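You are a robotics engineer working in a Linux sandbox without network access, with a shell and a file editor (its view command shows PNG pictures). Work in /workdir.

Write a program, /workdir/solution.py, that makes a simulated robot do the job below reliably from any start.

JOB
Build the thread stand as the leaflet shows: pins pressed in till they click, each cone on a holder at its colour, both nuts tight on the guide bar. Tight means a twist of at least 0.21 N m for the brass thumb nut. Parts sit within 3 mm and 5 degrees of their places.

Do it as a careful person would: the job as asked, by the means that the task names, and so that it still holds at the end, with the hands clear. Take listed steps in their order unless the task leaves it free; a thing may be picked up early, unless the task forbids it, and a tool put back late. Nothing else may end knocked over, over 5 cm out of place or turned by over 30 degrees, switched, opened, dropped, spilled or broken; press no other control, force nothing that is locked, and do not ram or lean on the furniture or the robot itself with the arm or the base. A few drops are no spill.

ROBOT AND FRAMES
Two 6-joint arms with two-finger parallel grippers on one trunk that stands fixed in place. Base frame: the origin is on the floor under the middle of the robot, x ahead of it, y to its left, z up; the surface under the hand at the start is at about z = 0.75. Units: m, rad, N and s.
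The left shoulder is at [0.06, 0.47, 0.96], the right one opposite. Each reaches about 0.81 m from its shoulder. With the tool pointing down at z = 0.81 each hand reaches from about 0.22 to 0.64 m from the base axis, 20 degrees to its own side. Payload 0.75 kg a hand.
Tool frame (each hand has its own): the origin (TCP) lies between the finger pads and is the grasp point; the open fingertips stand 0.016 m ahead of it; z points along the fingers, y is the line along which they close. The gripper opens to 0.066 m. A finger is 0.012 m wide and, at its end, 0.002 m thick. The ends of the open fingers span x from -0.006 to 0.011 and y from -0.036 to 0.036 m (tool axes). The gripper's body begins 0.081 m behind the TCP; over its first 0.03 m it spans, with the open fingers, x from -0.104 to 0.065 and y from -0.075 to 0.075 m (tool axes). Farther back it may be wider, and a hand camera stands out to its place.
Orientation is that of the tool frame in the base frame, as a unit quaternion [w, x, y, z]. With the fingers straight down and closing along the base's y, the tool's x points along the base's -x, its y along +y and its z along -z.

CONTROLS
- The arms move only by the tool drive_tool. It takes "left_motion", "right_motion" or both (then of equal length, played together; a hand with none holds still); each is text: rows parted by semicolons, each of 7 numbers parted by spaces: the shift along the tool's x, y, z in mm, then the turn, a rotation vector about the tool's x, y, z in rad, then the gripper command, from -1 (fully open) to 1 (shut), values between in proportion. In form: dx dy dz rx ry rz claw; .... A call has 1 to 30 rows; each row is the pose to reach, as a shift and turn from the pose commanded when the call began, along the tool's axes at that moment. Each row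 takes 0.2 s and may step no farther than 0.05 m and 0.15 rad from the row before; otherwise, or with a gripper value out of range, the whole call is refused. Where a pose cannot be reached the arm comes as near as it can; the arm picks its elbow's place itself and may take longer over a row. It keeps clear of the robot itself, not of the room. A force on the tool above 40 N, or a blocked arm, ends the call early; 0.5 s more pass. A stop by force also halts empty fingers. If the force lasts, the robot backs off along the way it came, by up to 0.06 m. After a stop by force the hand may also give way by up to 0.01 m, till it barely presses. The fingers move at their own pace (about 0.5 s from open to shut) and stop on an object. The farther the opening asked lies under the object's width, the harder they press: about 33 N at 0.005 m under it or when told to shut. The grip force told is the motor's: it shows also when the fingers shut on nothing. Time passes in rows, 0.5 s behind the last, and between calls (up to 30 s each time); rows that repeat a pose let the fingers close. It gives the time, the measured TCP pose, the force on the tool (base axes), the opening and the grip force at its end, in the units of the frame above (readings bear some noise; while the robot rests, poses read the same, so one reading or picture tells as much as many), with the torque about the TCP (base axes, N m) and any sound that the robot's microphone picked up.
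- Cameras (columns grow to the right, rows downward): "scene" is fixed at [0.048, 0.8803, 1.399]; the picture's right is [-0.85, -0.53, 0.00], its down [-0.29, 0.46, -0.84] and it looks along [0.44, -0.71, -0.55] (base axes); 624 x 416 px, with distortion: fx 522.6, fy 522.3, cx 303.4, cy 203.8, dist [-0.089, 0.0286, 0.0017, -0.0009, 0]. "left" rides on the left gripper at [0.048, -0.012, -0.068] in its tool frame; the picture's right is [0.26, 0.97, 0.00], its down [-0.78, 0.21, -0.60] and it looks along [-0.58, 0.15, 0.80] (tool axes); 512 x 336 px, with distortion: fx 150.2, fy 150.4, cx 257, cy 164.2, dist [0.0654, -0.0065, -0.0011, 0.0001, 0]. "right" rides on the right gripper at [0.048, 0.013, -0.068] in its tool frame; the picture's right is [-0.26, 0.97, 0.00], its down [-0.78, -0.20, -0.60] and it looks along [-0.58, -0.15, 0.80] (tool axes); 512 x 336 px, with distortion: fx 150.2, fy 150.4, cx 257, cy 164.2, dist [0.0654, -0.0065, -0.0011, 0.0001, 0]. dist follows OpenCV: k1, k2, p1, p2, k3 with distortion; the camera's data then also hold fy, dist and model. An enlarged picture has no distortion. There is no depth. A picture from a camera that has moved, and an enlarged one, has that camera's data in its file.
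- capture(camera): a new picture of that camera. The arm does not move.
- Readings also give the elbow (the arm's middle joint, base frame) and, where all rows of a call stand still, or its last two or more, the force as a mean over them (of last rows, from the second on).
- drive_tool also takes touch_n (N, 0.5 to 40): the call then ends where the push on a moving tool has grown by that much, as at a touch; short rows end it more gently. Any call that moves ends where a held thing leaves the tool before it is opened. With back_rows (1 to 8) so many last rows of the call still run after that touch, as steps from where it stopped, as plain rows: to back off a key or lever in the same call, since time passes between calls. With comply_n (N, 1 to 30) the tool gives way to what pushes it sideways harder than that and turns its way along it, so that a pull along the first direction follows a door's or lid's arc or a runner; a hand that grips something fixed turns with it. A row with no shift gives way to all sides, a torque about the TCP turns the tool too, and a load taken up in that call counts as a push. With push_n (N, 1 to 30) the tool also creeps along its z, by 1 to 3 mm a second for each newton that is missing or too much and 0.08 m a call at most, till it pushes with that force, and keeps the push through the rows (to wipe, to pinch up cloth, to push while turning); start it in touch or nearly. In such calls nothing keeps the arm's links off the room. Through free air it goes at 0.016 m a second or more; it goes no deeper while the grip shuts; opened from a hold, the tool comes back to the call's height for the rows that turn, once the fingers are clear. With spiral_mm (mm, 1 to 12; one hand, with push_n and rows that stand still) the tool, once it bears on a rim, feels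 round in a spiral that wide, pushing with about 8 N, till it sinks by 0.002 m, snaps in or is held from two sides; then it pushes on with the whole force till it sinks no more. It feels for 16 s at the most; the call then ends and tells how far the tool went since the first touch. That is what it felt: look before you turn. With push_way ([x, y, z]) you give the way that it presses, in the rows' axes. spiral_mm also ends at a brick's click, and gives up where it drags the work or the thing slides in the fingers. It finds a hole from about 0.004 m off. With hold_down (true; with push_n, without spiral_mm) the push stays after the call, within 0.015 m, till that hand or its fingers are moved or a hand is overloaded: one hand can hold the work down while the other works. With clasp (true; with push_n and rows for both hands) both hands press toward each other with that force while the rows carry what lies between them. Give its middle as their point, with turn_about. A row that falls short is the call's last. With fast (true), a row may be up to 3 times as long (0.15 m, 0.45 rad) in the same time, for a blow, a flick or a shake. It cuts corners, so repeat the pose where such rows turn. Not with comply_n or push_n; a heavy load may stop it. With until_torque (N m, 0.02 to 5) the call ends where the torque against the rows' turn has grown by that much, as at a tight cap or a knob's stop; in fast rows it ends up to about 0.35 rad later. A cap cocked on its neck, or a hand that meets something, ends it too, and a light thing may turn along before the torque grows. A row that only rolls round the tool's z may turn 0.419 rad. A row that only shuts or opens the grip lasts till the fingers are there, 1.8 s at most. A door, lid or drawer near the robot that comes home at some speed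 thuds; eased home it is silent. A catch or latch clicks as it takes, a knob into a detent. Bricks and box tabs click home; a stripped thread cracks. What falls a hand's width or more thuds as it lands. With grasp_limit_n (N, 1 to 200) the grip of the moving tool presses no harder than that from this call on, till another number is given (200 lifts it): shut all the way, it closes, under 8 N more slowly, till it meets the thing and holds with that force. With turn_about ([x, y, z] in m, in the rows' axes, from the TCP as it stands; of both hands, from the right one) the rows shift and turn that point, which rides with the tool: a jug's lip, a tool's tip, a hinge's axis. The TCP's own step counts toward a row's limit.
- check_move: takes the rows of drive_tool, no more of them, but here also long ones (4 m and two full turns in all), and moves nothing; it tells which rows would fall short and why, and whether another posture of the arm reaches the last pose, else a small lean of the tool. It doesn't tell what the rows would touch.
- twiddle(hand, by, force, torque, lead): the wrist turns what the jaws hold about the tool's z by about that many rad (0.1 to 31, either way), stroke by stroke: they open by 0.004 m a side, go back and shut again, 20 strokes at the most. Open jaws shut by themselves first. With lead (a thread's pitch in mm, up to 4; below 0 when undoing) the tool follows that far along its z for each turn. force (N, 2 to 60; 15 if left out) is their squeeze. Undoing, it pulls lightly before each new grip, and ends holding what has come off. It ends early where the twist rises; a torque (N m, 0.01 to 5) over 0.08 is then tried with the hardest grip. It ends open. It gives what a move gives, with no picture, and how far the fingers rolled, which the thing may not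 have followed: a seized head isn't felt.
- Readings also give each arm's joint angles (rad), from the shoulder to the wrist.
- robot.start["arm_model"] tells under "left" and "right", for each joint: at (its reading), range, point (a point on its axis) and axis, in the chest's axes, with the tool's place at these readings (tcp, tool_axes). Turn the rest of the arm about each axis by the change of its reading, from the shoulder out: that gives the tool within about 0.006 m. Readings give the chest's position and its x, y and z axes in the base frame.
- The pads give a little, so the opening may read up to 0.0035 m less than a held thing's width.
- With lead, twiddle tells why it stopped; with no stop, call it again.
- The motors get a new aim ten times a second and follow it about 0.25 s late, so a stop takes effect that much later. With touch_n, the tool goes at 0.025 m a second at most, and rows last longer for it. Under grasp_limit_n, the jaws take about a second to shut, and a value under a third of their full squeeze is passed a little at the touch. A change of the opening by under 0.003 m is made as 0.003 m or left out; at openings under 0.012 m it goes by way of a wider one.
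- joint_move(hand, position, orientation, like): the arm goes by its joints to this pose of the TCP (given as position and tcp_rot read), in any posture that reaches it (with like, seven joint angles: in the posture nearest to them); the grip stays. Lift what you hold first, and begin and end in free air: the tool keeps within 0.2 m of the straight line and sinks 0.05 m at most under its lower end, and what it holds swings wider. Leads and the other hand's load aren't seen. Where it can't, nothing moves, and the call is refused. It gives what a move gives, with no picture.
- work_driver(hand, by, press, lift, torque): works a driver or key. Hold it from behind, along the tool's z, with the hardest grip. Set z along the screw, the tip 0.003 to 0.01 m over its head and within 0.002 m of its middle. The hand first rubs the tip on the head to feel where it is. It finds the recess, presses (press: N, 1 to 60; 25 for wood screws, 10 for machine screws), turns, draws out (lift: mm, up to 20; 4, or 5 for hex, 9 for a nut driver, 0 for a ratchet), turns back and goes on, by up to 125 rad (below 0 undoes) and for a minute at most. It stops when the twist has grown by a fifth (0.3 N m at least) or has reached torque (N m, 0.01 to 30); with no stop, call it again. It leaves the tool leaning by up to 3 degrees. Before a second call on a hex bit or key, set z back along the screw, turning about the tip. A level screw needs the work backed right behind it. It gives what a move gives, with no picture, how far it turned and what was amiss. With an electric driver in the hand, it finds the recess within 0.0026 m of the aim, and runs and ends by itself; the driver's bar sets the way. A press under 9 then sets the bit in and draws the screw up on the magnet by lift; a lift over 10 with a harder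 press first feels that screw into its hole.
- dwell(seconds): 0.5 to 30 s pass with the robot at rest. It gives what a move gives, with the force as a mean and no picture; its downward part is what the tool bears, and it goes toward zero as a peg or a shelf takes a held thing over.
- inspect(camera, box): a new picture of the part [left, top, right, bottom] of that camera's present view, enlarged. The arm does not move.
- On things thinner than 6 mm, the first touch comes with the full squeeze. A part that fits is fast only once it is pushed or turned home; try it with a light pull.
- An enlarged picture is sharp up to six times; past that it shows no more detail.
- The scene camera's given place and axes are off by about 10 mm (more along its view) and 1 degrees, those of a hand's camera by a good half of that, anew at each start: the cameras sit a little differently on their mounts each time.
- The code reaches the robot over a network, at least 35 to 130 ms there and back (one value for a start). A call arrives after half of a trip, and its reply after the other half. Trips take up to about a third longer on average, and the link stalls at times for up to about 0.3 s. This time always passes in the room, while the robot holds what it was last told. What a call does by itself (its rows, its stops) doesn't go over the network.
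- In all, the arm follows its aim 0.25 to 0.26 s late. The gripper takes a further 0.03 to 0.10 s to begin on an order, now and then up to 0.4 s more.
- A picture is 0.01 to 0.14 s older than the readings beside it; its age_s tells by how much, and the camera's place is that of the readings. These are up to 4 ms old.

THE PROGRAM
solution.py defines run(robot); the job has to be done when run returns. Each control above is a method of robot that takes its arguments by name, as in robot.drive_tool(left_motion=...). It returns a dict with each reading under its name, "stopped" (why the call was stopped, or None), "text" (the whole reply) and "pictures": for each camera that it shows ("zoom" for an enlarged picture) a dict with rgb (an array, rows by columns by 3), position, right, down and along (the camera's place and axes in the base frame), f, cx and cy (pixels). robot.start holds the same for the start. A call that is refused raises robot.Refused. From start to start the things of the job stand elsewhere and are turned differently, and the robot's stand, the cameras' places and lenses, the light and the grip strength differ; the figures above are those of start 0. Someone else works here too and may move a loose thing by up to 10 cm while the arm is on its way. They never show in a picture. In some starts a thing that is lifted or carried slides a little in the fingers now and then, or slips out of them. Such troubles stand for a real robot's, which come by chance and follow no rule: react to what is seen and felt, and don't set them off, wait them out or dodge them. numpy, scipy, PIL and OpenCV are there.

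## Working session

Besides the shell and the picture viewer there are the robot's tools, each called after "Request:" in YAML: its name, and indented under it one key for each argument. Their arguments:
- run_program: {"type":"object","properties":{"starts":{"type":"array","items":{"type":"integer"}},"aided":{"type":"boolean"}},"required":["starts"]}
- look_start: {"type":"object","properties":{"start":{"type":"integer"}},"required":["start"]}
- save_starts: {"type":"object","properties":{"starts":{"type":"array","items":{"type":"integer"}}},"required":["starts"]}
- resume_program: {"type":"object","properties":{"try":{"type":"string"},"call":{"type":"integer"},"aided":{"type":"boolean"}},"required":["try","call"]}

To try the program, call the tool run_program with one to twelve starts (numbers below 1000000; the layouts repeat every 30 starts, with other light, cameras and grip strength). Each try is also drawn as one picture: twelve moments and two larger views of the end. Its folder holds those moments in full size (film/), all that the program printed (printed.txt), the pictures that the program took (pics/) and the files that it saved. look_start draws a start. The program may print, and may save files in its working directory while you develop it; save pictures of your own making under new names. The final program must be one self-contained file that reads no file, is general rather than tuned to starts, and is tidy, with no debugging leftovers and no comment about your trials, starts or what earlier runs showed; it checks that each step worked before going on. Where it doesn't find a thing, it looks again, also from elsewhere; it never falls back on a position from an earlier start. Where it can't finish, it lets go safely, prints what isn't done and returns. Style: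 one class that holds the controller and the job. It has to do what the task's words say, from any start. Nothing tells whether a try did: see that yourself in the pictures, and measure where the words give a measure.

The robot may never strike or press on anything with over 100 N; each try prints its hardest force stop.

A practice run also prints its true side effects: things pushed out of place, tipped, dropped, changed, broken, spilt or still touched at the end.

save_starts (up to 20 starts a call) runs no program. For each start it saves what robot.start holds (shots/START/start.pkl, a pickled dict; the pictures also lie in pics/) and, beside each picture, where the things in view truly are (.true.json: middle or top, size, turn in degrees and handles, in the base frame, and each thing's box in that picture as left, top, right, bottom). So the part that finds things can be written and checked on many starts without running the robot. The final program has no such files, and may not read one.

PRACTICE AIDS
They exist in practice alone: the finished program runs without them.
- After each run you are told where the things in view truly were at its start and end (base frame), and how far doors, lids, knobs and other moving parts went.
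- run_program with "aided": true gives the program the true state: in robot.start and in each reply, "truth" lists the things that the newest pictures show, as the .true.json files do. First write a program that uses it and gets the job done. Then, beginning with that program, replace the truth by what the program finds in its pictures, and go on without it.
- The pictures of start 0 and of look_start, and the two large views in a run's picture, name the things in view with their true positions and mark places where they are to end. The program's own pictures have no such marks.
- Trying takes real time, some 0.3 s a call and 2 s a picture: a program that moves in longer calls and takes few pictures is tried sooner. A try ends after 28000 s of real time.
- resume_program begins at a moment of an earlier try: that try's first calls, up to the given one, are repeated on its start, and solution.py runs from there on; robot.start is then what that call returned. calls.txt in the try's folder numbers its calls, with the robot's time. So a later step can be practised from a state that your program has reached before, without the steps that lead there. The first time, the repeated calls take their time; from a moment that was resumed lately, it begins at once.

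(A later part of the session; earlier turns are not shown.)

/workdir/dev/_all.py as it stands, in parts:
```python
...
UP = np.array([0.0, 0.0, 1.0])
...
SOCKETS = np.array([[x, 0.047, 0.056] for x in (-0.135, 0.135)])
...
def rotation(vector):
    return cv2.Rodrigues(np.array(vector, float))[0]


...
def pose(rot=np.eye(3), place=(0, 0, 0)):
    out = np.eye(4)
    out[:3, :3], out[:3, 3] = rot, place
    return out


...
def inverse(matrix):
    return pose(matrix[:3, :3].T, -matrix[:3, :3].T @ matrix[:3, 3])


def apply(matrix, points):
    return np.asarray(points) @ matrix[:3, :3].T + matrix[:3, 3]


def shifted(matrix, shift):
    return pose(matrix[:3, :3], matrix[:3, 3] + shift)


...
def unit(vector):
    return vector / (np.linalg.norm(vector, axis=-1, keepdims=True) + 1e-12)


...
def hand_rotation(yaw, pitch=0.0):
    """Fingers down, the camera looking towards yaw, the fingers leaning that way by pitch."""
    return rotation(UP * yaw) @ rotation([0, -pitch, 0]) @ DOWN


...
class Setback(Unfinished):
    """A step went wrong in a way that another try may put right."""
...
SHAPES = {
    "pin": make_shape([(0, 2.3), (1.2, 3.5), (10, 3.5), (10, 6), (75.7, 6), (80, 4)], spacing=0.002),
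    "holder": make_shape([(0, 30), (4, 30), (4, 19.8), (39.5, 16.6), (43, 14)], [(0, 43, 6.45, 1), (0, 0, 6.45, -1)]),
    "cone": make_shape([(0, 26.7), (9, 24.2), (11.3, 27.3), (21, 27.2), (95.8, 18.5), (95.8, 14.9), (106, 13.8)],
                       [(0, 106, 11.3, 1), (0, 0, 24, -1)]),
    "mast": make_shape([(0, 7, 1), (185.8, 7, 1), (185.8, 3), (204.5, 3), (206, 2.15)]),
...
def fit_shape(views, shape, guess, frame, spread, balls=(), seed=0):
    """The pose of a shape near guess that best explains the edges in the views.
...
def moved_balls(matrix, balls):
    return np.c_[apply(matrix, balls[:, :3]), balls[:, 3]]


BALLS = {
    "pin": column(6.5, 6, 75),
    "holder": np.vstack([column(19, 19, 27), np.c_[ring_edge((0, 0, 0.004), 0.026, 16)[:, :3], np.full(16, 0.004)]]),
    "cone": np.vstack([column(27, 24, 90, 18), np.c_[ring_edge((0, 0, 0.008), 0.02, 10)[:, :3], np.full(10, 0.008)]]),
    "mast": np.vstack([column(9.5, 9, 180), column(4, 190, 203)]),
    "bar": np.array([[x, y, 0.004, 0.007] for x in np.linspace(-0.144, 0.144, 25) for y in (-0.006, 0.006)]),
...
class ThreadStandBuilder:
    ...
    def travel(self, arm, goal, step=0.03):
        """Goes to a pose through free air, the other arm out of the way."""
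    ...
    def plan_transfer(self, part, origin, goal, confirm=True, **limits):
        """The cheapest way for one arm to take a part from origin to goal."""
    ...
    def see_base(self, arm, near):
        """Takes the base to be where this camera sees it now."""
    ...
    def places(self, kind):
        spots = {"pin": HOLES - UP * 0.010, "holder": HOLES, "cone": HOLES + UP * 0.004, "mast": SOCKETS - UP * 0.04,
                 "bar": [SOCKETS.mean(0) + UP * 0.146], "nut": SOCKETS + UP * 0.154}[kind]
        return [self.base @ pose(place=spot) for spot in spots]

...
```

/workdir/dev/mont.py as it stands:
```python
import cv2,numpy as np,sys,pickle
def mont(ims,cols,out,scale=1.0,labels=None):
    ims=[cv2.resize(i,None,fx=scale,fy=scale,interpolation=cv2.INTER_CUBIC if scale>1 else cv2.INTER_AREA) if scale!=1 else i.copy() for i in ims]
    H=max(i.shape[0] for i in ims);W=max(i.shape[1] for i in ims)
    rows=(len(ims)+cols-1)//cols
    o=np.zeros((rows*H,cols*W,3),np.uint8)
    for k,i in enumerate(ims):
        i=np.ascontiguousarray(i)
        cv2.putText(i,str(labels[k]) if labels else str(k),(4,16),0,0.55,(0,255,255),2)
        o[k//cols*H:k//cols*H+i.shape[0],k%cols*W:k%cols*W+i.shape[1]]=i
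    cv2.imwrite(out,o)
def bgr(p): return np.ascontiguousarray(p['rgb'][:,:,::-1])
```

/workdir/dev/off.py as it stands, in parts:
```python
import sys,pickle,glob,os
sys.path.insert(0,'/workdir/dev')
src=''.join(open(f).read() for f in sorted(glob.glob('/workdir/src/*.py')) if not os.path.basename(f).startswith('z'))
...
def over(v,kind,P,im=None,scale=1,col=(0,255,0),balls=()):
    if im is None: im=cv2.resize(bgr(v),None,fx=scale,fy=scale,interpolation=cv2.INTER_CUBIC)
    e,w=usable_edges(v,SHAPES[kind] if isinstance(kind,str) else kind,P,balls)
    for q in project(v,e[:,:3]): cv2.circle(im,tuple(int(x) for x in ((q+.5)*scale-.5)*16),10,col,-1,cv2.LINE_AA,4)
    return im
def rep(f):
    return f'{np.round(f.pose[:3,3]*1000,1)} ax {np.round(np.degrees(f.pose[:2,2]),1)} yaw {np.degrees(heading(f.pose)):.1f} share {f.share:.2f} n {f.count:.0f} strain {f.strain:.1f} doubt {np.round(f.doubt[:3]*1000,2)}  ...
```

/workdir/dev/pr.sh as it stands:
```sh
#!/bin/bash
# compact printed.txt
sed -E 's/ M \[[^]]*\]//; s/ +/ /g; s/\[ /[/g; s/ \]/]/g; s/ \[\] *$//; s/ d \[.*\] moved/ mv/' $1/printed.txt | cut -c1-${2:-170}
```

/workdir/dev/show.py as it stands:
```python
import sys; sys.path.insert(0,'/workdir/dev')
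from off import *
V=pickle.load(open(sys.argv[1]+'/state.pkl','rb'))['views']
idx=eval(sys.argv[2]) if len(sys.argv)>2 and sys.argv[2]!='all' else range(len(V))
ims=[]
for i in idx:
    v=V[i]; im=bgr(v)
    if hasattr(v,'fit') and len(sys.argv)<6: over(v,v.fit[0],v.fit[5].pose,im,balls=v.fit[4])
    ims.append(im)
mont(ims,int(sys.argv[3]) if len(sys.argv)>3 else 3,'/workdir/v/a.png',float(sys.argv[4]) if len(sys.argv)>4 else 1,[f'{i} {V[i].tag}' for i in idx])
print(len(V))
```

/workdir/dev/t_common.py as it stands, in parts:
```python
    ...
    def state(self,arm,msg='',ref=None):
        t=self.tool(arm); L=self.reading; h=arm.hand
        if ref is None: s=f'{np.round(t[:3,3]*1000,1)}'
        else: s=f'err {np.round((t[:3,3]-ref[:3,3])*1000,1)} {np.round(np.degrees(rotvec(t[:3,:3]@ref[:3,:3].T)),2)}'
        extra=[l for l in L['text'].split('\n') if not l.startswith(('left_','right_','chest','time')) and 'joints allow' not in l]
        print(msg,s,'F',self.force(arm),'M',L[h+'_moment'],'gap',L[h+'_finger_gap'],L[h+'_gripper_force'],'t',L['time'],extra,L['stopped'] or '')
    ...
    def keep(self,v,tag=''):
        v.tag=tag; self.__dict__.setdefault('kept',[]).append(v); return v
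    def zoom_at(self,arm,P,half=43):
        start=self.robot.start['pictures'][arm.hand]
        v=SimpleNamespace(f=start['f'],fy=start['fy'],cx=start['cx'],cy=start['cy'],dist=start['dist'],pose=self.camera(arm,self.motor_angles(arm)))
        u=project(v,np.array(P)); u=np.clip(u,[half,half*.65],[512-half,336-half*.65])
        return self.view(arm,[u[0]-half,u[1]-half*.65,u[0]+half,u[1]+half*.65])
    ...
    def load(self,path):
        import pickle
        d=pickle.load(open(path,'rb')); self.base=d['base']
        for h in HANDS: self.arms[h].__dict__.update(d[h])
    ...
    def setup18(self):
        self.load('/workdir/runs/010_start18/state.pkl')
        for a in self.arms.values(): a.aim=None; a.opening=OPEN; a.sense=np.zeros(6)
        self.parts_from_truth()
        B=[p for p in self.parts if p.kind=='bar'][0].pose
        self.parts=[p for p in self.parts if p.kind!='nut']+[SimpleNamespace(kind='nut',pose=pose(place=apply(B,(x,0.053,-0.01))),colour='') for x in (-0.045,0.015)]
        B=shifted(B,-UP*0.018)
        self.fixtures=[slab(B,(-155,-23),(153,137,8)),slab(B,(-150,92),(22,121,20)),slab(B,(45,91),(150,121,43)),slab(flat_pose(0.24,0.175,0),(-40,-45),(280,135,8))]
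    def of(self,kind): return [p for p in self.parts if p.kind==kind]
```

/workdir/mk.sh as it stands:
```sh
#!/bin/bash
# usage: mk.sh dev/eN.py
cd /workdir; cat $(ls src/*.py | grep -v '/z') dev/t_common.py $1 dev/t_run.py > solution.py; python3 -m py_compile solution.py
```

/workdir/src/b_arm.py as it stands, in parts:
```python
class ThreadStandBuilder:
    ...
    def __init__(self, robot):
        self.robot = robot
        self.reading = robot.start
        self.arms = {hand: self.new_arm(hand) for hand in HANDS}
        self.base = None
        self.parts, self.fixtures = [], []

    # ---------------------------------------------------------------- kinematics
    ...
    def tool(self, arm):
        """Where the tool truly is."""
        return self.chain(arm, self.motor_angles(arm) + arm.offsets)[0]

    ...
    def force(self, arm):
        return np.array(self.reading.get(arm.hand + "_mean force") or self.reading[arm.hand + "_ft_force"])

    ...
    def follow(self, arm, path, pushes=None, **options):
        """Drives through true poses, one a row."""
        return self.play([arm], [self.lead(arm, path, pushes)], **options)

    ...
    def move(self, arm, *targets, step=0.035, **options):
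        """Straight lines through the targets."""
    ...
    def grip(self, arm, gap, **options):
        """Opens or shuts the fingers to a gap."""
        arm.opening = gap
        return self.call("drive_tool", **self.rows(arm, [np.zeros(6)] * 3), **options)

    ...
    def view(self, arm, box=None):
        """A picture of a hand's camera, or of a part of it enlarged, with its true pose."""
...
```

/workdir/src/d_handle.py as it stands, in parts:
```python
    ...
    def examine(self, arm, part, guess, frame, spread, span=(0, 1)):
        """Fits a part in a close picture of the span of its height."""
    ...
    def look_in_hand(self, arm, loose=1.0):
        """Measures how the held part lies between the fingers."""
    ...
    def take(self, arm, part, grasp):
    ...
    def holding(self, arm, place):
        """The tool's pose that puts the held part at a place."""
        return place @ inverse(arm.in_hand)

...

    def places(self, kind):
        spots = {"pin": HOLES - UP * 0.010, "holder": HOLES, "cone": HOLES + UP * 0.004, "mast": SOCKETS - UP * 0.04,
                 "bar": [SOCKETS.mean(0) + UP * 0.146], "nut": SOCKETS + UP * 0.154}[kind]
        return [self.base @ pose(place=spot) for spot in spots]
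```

View /workdir/v/a.png

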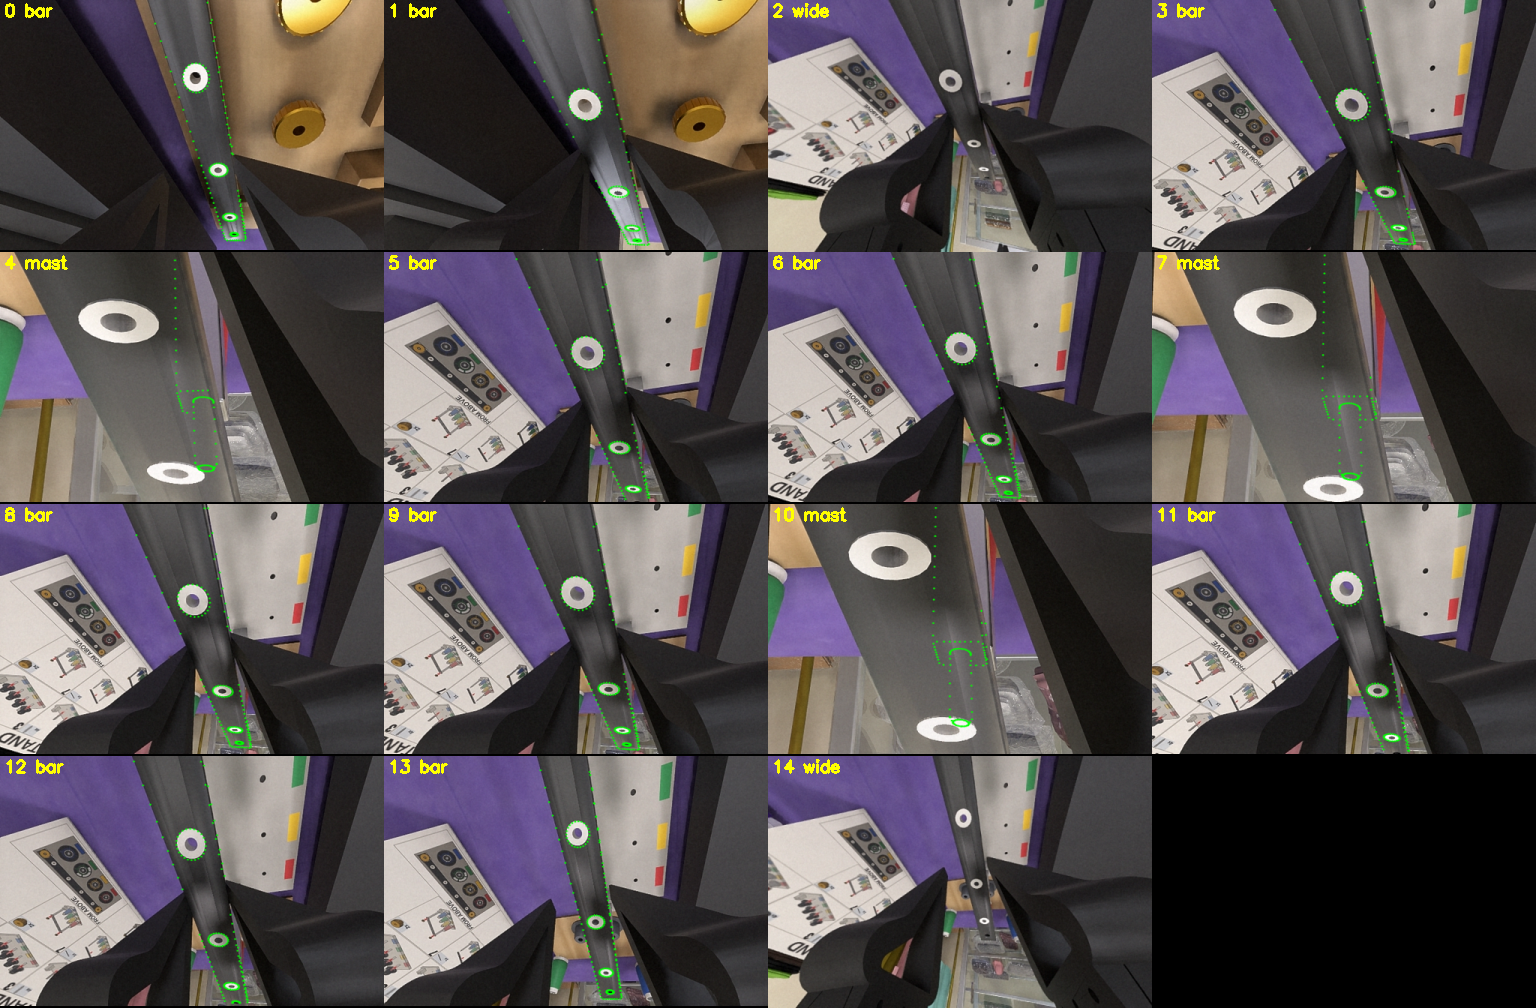

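```bash
cd /workdir && tail -1 runs/027_start18/calls.txt; cat > dev/e15.py <<'E'
VERBOSE=('travel',); RESUME=18
def main(s,R,Lf):
    s.setup18(); s.load('/workdir/runs/027_start18/state.pkl'); Lf.parked=True
    for p,g in zip(s.of('mast'),s.places('mast')): p.pose=g
    s.of('bar')[0].pose=s.places('bar')[0]
    P=apply(s.places('mast')[0],(0,0,0.206))
    for yaw,pitch,up in ((-90,10,0.06),(-90,40,0.03),(-20,30,0.03)):
        Rm=hand_rotation(np.radians(yaw),np.radians(pitch)); s.travel(Lf,pose(Rm,P+UP*up-Rm@np.array([0,0,0.04])))
        s.see_base(Lf,P); s.keep(s.view(Lf),'wide'); s.keep(s.zoom_at(Lf,P),'zoom')
E
./mk.sh dev/e15.py
```

```text
202 227.9 s capture
```

Request:
resume_program:
  try: "027_start18"
  call: 202
  aided: true

```text
start 18: the program ran to its end; ended at 243 s after 16 calls; force stops 0; side effects: none; picture: runs/028_start18/film.png
truly, at the start (base frame, m): thread stand base middle [0.391, -0.046, 0.778], turned -89.0 degrees; cone holder middle [0.24, 0.175, 0.779], turned -90.0 degrees; red thread cone middle [0.347, 0.267, 0.811], turned -46.0 degrees; cone holder middle [0.32, 0.175, 0.779], turned -90.0 degrees; yellow thread cone middle [0.24, 0.265, 0.811], turned -90.0 degrees; cone holder middle [0.4, 0.175, 0.779], turned -90.0 degrees; green thread cone middle [0.516, 0.321, 0.807], turned 74.0 degrees; cone holder middle [0.517, 0.168, 0.779], turned -2.0 degrees; blue thread cone middle [0.244, 0.367, 0.803], turned 16.0 degrees; square mast middle [0.323, -0.5, 0.861], turned -96.0 degrees; square mast middle [0.317, -0.563, 0.861], turned -96.0 degrees; thread guide bar middle [0.224, -0.425, 0.772], turned -96.0 degrees; spool pin middle [0.343, -0.305, 0.8], turned -96.0 degrees; spool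 pin middle [0.339, -0.349, 0.8], turned -96.0 degrees; spool pin middle [0.334, -0.394, 0.8], turned -96.0 degrees; spool pin middle [0.329, -0.439, 0.8], turned -96.0 degrees
truly, at the end (base frame, m): thread stand base middle [0.269, -0.053, 0.778], turned -91.0 degrees; cone holder middle [0.24, 0.175, 0.779], turned -90.0 degrees; red thread cone middle [0.347, 0.267, 0.811], turned -46.0 degrees; cone holder middle [0.32, 0.175, 0.779], turned -90.0 degrees; yellow thread cone middle [0.24, 0.265, 0.811], turned -90.0 degrees; cone holder middle [0.4, 0.175, 0.779], turned -90.0 degrees; green thread cone middle [0.516, 0.321, 0.807], turned 74.0 degrees; cone holder middle [0.517, 0.168, 0.779], turned -2.0 degrees; blue thread cone middle [0.244, 0.367, 0.803], turned 16.0 degrees; square mast middle [0.318, 0.081, 0.869], turned 89.0 degrees; square mast middle [0.313, -0.189, 0.869], turned -1.0 degrees; thread guide bar middle [0.317, -0.054, 0.966], turned 89.0 degrees; spool pin middle [0.343, -0.305, 0.8], turned -96.0 degrees; spool pin middle [0.339, -0.349, 0.8], turned -96.0 degrees; spool pin middle [0.334, -0.394, 0.8], turned -96.0 degrees; spool pin middle [0.329, -0.439, 0.8], turned -96.0 degrees
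  travel right [ 0.33 -0.42  1.08] [17. -0.  0.] err [-1.9  1.2  0. ] [-0.12  0.21 -0.31] F [4.4 1.6 2. ] M [-0.02, -0.12, 0.01] gap 0.0363 0.1 t 232.2 [] 
  travel left [0.317 0.089 1.07 ] [-90.  10.   0.] err [ 0.5 -0.9 -0.4] [-0.08  0.44 -0.07] F [-5.1  6.8 -3.4] M [-0.02, -0.14, 0.03] gap 0.0659 0.1 t 235.9 [] 
   base 204 0.93 [ 0.4 -1.2  0.2  0.1 -0.   0.2]
  travel left [0.317 0.107 1.032] [-90.  40.  -0.] err [ 1.1 -0.5 -0.6] [-0.21 -0.13  0.13] F [ 5.3 -4.7  1.1] M [0.08, 0.03, -0.06] gap 0.0659 0.1 t 238.3 [] 
   base 122 1.0 [-0.1  0.5 -0.1  0.1  0.   0. ]
  travel left [0.298 0.088 1.036] [-20.  30.  -0.] err [-0.4  0.1  0.9] [ 0.08 -0.02 -0.16] F [-2.2  6.1 -2.1] M [-0.13, 0.04, -0.06] gap 0.0659 0.0 t 242.3 [] 
   base 35 0.97 [-0.6 -0.3  0.1 -0.1 -0.1 -0.2]
wall 16.397308111190796 cpu 1.04747618 sim 242.3
```

```bash
cd /workdir && python3 dev/show.py runs/028_start18 '[0,2,4,1,3,5]' 3 1
```

```text
6
```

View /workdir/v/a.png

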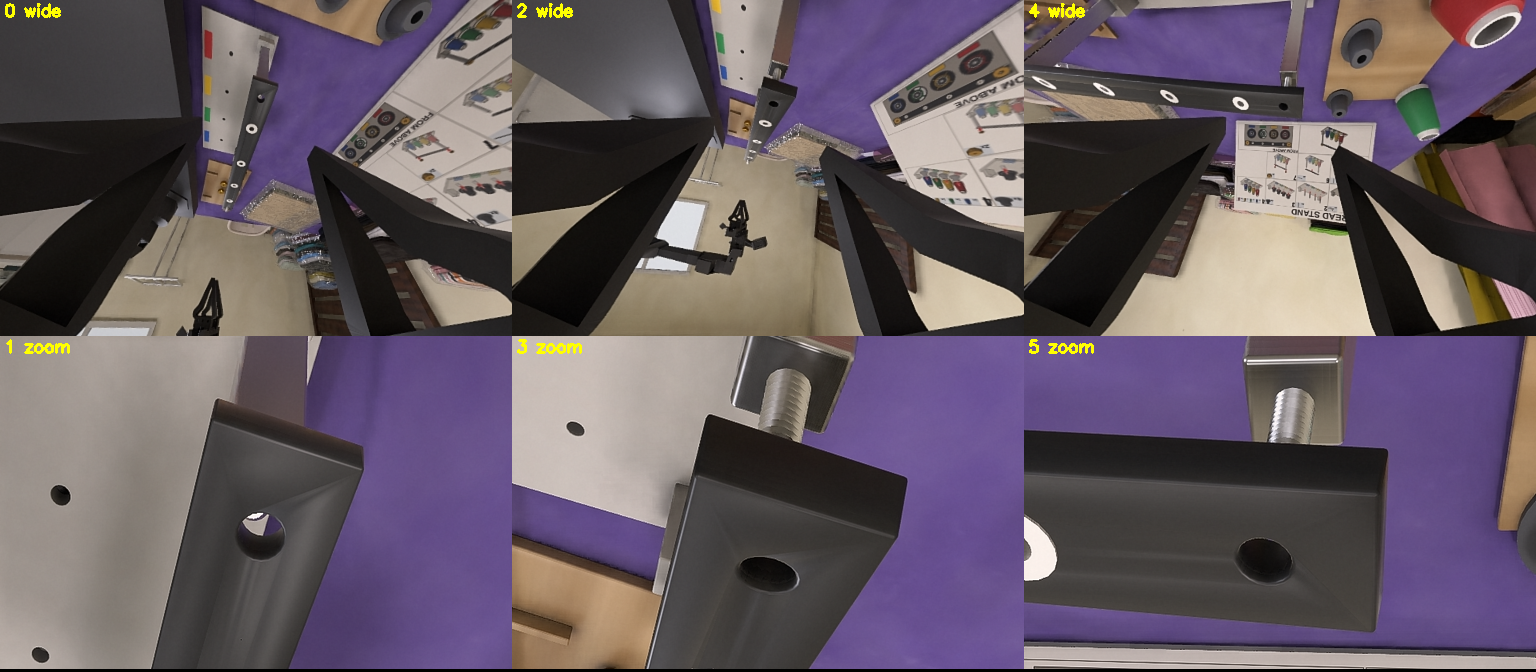

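```bash
cd /workdir && cat > dev/f6.py <<'E'
import sys; sys.path.insert(0,'/workdir/dev')
from off import *
d=pickle.load(open('runs/028_start18/state.pkl','rb')); V=d['views']; B=d['base']
old=pickle.load(open('runs/027_start18/state.pkl','rb'))['views'][13].fit[5].pose
M=B@pose(place=SOCKETS[0]-UP*0.04); ims=[]
for k in (0,2,4):
    vs=V[k:k+2]
    fb=fit_shape(vs,SHAPES['bar'],old,old,(.003,.003,.002,.03,.01,.01))
    fm=fit_shape(vs,SHAPES['mast'],M,M,(.001,.001,.001,.01,.01,.01),moved_balls(fb.pose,BALLS['bar']))
    print(rep(fb)); print(rep(fm))
    print('ends',np.round(1000*apply(inverse(B)@fb.pose,[(-.135,0,0),(.135,0,0)]),1).tolist(),'stud',np.round(1000*apply(inverse(B)@fm.pose,(0,0,.206)),1))
    ims.append(over(vs[1],'mast',fm.pose,over(vs[1],'bar',fb.pose),col=(0,0,255)))
mont(ims,3,'v/a.png',1)
E
python3 dev/f6.py
```

```text
[315.7 -55.5 961.8] ax [-0.4 -4.1] yaw 88.7 share 0.93 n 160 strain 1.8 doubt [0.19 0.24 0.51] [0.49 0.21 0.1 ]
[317.1  80.6 765.5] ax [ 0.2 -1.1] yaw -90.7 share 0.77 n 77 strain 2.0 doubt [0.73 0.22 0.81] [0.08 0.24 0.41]
ends [[136.1, 46.3, 203.5], [-133.2, 48.7, 222.5]] stud [-130.9   47.7  222.4]
[316.1 -54.  962. ] ax [-1.1 -4.2] yaw 88.8 share 0.86 n 130 strain 1.4 doubt [0.29 0.24 0.41] [0.38 0.18 0.11]
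[317.2  80.9 765.3] ax [-0.  -0.3] yaw -90.5 share 0.91 n 97 strain 0.8 doubt [0.86 0.61 0.44] [0.19 0.27 0.39]
ends [[134.6, 47.1, 203.4], [-134.7, 48.7, 222.9]] stud [-134.    46.9  222.3]
[314.4 -54.5 962.4] ax [-1.8 -3.8] yaw 88.0 share 0.88 n 214 strain 1.5 doubt [0.06 0.21 0.19] [0.39 0.1  0.1 ]
[317.5  80.8 764.3] ax [ 0.1 -0. ] yaw -90.8 share 0.81 n 99 strain 0.9 doubt [0.5  0.84 0.69] [0.28 0.16 0.38]
ends [[135.1, 43.6, 204.6], [-134.2, 48.8, 222.4]] stud [-134.7   47.7  221.2]
```

View /workdir/v/a.png

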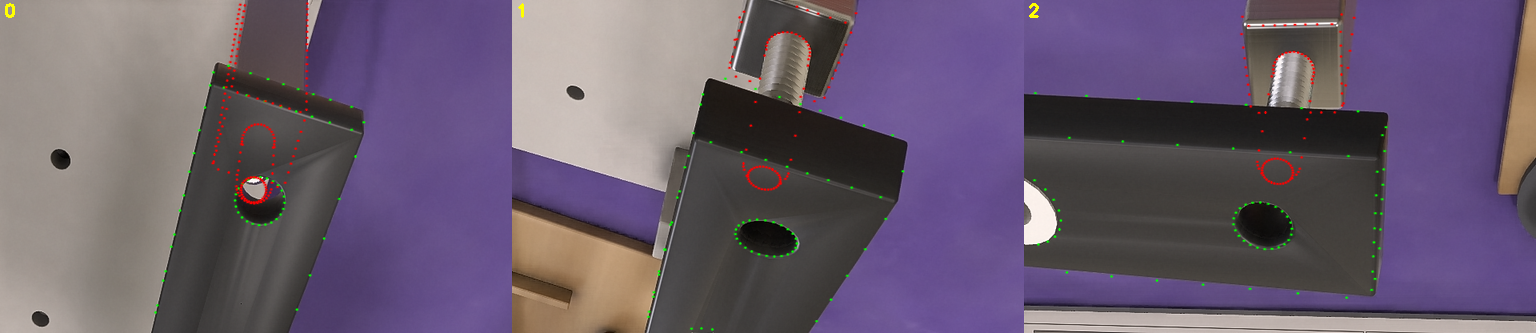

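```bash
cd /workdir && python3 - <<'E'
s=open('src/d_handle.py').read()
s=s.replace("    def places(",'''    def enter_bar(self, arm, turn):
        """Pecks with the held bar until each of its holes is on a stud."""
        tips, on = SOCKETS + UP * 0.166, np.zeros(2, bool)

        def lying(ends):
            along = unit(ends[1] - ends[0])
            across = unit(np.cross(UP, along))
            rot = np.c_[along, across, np.cross(along, across)] @ rotation(UP * turn)
            return self.holding(arm, self.base @ pose(rot, ends.mean(0)))

        self.travel(arm, lying(tips + UP * 0.015))
        self.see_base(arm, apply(self.base, tips.mean(0)))
        self.look_in_hand(arm)
        for attempt in range(60):
            spots = tips + self.random.normal(size=(2, 3)) * [1, 1, 0] * min(0.0002 * attempt, 0.0011) * ~on[:, None]
            spots[:, 0] = tips[:, 0] + (spots - tips)[:, 0].sum() / np.sqrt(2 - on.sum())
            path = [lying(spots + UP * np.where(on, -8, z)[:, None] / 1000) for z in (5, 5, 4, 3, 2, 1, -1, -3, -5)]
            self.follow(arm, [shifted(path[0], (self.tool(arm) - path[0])[:3, 3] * [1, 1, 0])] + path)
            self.look_in_hand(arm, 1.5)
            ends = apply(inverse(self.base) @ self.tool(arm) @ arm.in_hand @ pose(rotation(-UP * turn)), SOCKETS * [1, 0, 0])
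            on = (ends - tips)[:, 2] < -0.0025
            print("  PECK", attempt, on, np.round(1000 * (spots - tips)[:, :2], 1).tolist(), np.round(1000 * (ends - tips), 1).tolist(), self.force(arm))
            if on.all():
                return
        raise Setback("no entry")

    def places(''')
open('src/d_handle.py','w').write(s)
s=open('src/b_arm.py').read()
s=s.replace("        self.base = None\n","        self.base = None\n        self.random = np.random.default_rng(0)\n")
open('src/b_arm.py','w').write(s)
E
cat > dev/e14.py <<'E'
VERBOSE=('travel','grip'); RESUME=18
def main(s,R,Lf):
    s.setup18(); s.load('/workdir/runs/024_start18/state.pkl'); Lf.parked=True
    masts=s.of('mast')
    for p,g in zip(masts,s.places('mast')): p.pose=g
    part=s.of('bar')[0]; goal=s.places('bar')[0]
    pl=s.plan_transfer(part,part.pose,goal); arm=pl.arm; print('BAR',pl.cost,pl.spin)
    s.take(arm,part,pl.grasp)
    local=pose(rotation(UP*pl.spin),SOCKETS.mean(0)+UP*0.146)
    at=lambda z: s.holding(arm,shifted(s.base@local,UP*z))
    for k in range(3):
        s.enter_bar(arm,pl.spin)
        if k<2: s.move(arm,at(0.04),step=0.01)
    s.move(arm,at(-0.002),step=0.004); s.state(arm,'down',at(0)); s.look_in_hand(arm)
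    s.move(arm,s.tool(arm)); part.pose=s.tool(arm)@arm.in_hand; s.grip(arm,0.036); arm.held=None
    s.move(arm,shifted(s.tool(arm),UP*0.05))
    print(s.examine(arm,part,part.pose,part.pose,(.001,.001,.002,.02,.02,.01)).pose[:3,3])
E
./mk.sh dev/e14.py
```

```text
(no output)
```

Request:
resume_program:
  try: "024_start18"
  call: 158
  aided: true

```text
start 18: the program ran to its end; ended at 244 s after 52 calls; force stops 0; side effects: none; picture: runs/029_start18/film.png
truly, at the start (base frame, m): thread stand base middle [0.391, -0.046, 0.778], turned -89.0 degrees; cone holder middle [0.24, 0.175, 0.779], turned -90.0 degrees; red thread cone middle [0.347, 0.267, 0.811], turned -46.0 degrees; cone holder middle [0.32, 0.175, 0.779], turned -90.0 degrees; yellow thread cone middle [0.24, 0.265, 0.811], turned -90.0 degrees; cone holder middle [0.4, 0.175, 0.779], turned -90.0 degrees; green thread cone middle [0.516, 0.321, 0.807], turned 74.0 degrees; cone holder middle [0.517, 0.168, 0.779], turned -2.0 degrees; blue thread cone middle [0.244, 0.367, 0.803], turned 16.0 degrees; square mast middle [0.323, -0.5, 0.861], turned -96.0 degrees; square mast middle [0.317, -0.563, 0.861], turned -96.0 degrees; thread guide bar middle [0.224, -0.425, 0.772], turned -96.0 degrees; spool pin middle [0.343, -0.305, 0.8], turned -96.0 degrees; spool pin middle [0.339, -0.349, 0.8], turned -96.0 degrees; spool pin middle [0.334, -0.394, 0.8], turned -96.0 degrees; spool pin middle [0.329, -0.439, 0.8], turned -96.0 degrees
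truly, at the end (base frame, m): thread stand base middle [0.269, -0.053, 0.778], turned -91.0 degrees; cone holder middle [0.24, 0.175, 0.779], turned -90.0 degrees; red thread cone middle [0.347, 0.267, 0.811], turned -46.0 degrees; cone holder middle [0.32, 0.175, 0.779], turned -90.0 degrees; yellow thread cone middle [0.24, 0.265, 0.811], turned -90.0 degrees; cone holder middle [0.4, 0.175, 0.779], turned -90.0 degrees; green thread cone middle [0.516, 0.321, 0.807], turned 74.0 degrees; cone holder middle [0.517, 0.168, 0.779], turned -2.0 degrees; blue thread cone middle [0.244, 0.367, 0.803], turned 16.0 degrees; square mast middle [0.318, 0.081, 0.869], turned 89.0 degrees; square mast middle [0.313, -0.189, 0.869], turned -1.0 degrees; thread guide bar middle [0.316, -0.054, 0.956], turned 89.0 degrees; spool pin middle [0.343, -0.305, 0.8], turned -96.0 degrees; spool pin middle [0.339, -0.349, 0.8], turned -96.0 degrees; spool pin middle [0.334, -0.394, 0.8], turned -96.0 degrees; spool pin middle [0.329, -0.439, 0.8], turned -96.0 degrees
BAR 4.135942773547608 3.141592653589793
  travel right [ 0.224 -0.425  0.83 ] [-96.  10. -11.] err [ 0.9 -0.9  0.3] [-0.02 -0.08  0.15] F [1.2 0.4 2.2] M [-0.03, 0.13, -0.04] gap 0.0363 0.0 t 193.3 [] 
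   grip [ 226.1 -427.9  779.3] F [3.13 0.15 0.4 ] M [-0.03, 0.19, -0.03] gap 0.0238 33.1 t 198.3 [] 
  travel right [ 0.314 -0.055  0.999] [ 88.   9. -11.] err [-1. -0. -1.] [-0.12  0.34  0.2 ] F [1.2 0.  1.5] M [-0.11, 0.16, -0.03] gap 0.0238 33.2 t 212.1 [] 
   base 139 1.0 [-0.9  0.3  0.  -0.   0.1  0.2]
  PECK 0 [False  True] [[0.0, 0.0], [0.0, 0.0]] [[0.6, -1.1, 1.2], [0.3, -0.7, -11.4]] [0.1 0.6 2.2]
  PECK 1 [False  True] [[0.3, 0.2], [0.3, 0.0]] [[-0.9, -0.1, 1.6], [-1.2, -0.4, -10.2]] [-2.9 -6.6 -1.9]
  PECK 2 [False  True] [[-0.9, -0.1], [-0.9, 0.0]] [[-2.2, 1.3, 1.1], [-2.6, 0.5, -13.4]] [-3.7 -6.1 -1.1]
  PECK 3 [False  True] [[0.2, 0.6], [0.2, 0.0]] [[-1.3, -0.8, 1.3], [-1.7, 0.6, -12.8]] [-3.6 -6.3 -2.1]
  PECK 4 [False  True] [[0.7, 0.1], [0.7, 0.0]] [[-1.1, -0.4, 0.8], [-1.4, -0.8, -11.7]] [-3.5 -6.4 -1.7]
  PECK 5 [ True  True] [[-1.0, -0.2], [-1.0, 0.0]] [[-1.7, -1.3, -4.6], [-1.7, -0.4, -7.9]] [-4.1 -6.7 -1.9]
  travel right [ 0.314 -0.051  0.999] [88. -1. -8.] err [-1.5 -0.  -1. ] [-0.03  0.27  0.12] F [0.1 1.  1.6] M [-0.17, 0.07, 0.03] gap 0.0232 33.5 t 230.9 [] 
   base 129 1.0 [-0.5  0.4 -0.8 -0.  -0.1  0.1]
  PECK 0 [ True  True] [[0.0, 0.0], [0.0, 0.0]] [[-0.4, -0.6, -5.4], [-0.4, -0.6, -6.2]] [0.5 1.  1.5]
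  travel right [ 0.314 -0.051  0.998] [88. -1. -7.] err [-0.9 -0.1 -1.9] [-0.24  0.01 -0.09] F [0.6 1.3 1.7] M [-0.14, 0.06, -0.03] gap 0.0232 33.5 t 236.2 [] 
   base 129 1.0 [-0.   0.2 -0.2 -0.  -0.  -0. ]
  PECK 0 [ True  True] [[0.0, 0.0], [0.0, 0.0]] [[0.3, -0.4, -6.1], [0.2, -0.7, -3.6]] [-0.2  0.7  1.9]
down err [-0.3  1.5  0.3] [ 0.2  -0.11 -0.  ] F [ 0.2  2.1 11.8] M [-0.35, 0.13, 0.03] gap 0.0232 32.8 t 240.9 [] 
   grip [314.3 -49.7 960.5] F [-0.29  0.16  2.71] M [-0.19, 0.07, -0.02] gap 0.0363 0.1 t 243.2 [] 
[ 0.31310084 -0.05293446  0.95112916]
wall 87.78911757469177 cpu 3.33198317 sim 244.3
```

```bash
cd /workdir && dev/pr.sh runs/029_start18 200 | head -40; tail -1 runs/029_start18/calls.txt
```

```text
BAR 4.135942773547608 3.141592653589793
 travel right [0.224 -0.425 0.83] [-96. 10. -11.] err [0.9 -0.9 0.3] [-0.02 -0.08 0.15] F [1.2 0.4 2.2] gap 0.0363 0.0 t 193.3
 grip [226.1 -427.9 779.3] F [3.13 0.15 0.4] gap 0.0238 33.1 t 198.3
 travel right [0.314 -0.055 0.999] [88. 9. -11.] err [-1. -0. -1.] [-0.12 0.34 0.2] F [1.2 0. 1.5] gap 0.0238 33.2 t 212.1
 base 139 1.0 [-0.9 0.3 0. -0. 0.1 0.2]
 PECK 0 [False True] [[0.0, 0.0], [0.0, 0.0]] [[0.6, -1.1, 1.2], [0.3, -0.7, -11.4]] [0.1 0.6 2.2]
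 PECK 1 [False True] [[0.3, 0.2], [0.3, 0.0]] [[-0.9, -0.1, 1.6], [-1.2, -0.4, -10.2]] [-2.9 -6.6 -1.9]
 PECK 2 [False True] [[-0.9, -0.1], [-0.9, 0.0]] [[-2.2, 1.3, 1.1], [-2.6, 0.5, -13.4]] [-3.7 -6.1 -1.1]
 PECK 3 [False True] [[0.2, 0.6], [0.2, 0.0]] [[-1.3, -0.8, 1.3], [-1.7, 0.6, -12.8]] [-3.6 -6.3 -2.1]
 PECK 4 [False True] [[0.7, 0.1], [0.7, 0.0]] [[-1.1, -0.4, 0.8], [-1.4, -0.8, -11.7]] [-3.5 -6.4 -1.7]
 PECK 5 [True True] [[-1.0, -0.2], [-1.0, 0.0]] [[-1.7, -1.3, -4.6], [-1.7, -0.4, -7.9]] [-4.1 -6.7 -1.9]
 travel right [0.314 -0.051 0.999] [88. -1. -8.] err [-1.5 -0. -1.] [-0.03 0.27 0.12] F [0.1 1. 1.6] gap 0.0232 33.5 t 230.9
 base 129 1.0 [-0.5 0.4 -0.8 -0. -0.1 0.1]
 PECK 0 [True True] [[0.0, 0.0], [0.0, 0.0]] [[-0.4, -0.6, -5.4], [-0.4, -0.6, -6.2]] [0.5 1. 1.5]
 travel right [0.314 -0.051 0.998] [88. -1. -7.] err [-0.9 -0.1 -1.9] [-0.24 0.01 -0.09] F [0.6 1.3 1.7] gap 0.0232 33.5 t 236.2
 base 129 1.0 [-0. 0.2 -0.2 -0. -0. -0.]
 PECK 0 [True True] [[0.0, 0.0], [0.0, 0.0]] [[0.3, -0.4, -6.1], [0.2, -0.7, -3.6]] [-0.2 0.7 1.9]
down err [-0.3 1.5 0.3] [0.2 -0.11 -0.] F [0.2 2.1 11.8] gap 0.0232 32.8 t 240.9
 grip [314.3 -49.7 960.5] F [-0.29 0.16 2.71] gap 0.0363 0.1 t 243.2
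[0.31310084 -0.05293446 0.95112916]
wall 87.78911757469177 cpu 3.33198317 sim 244.3
210 244.3 s inspect
```

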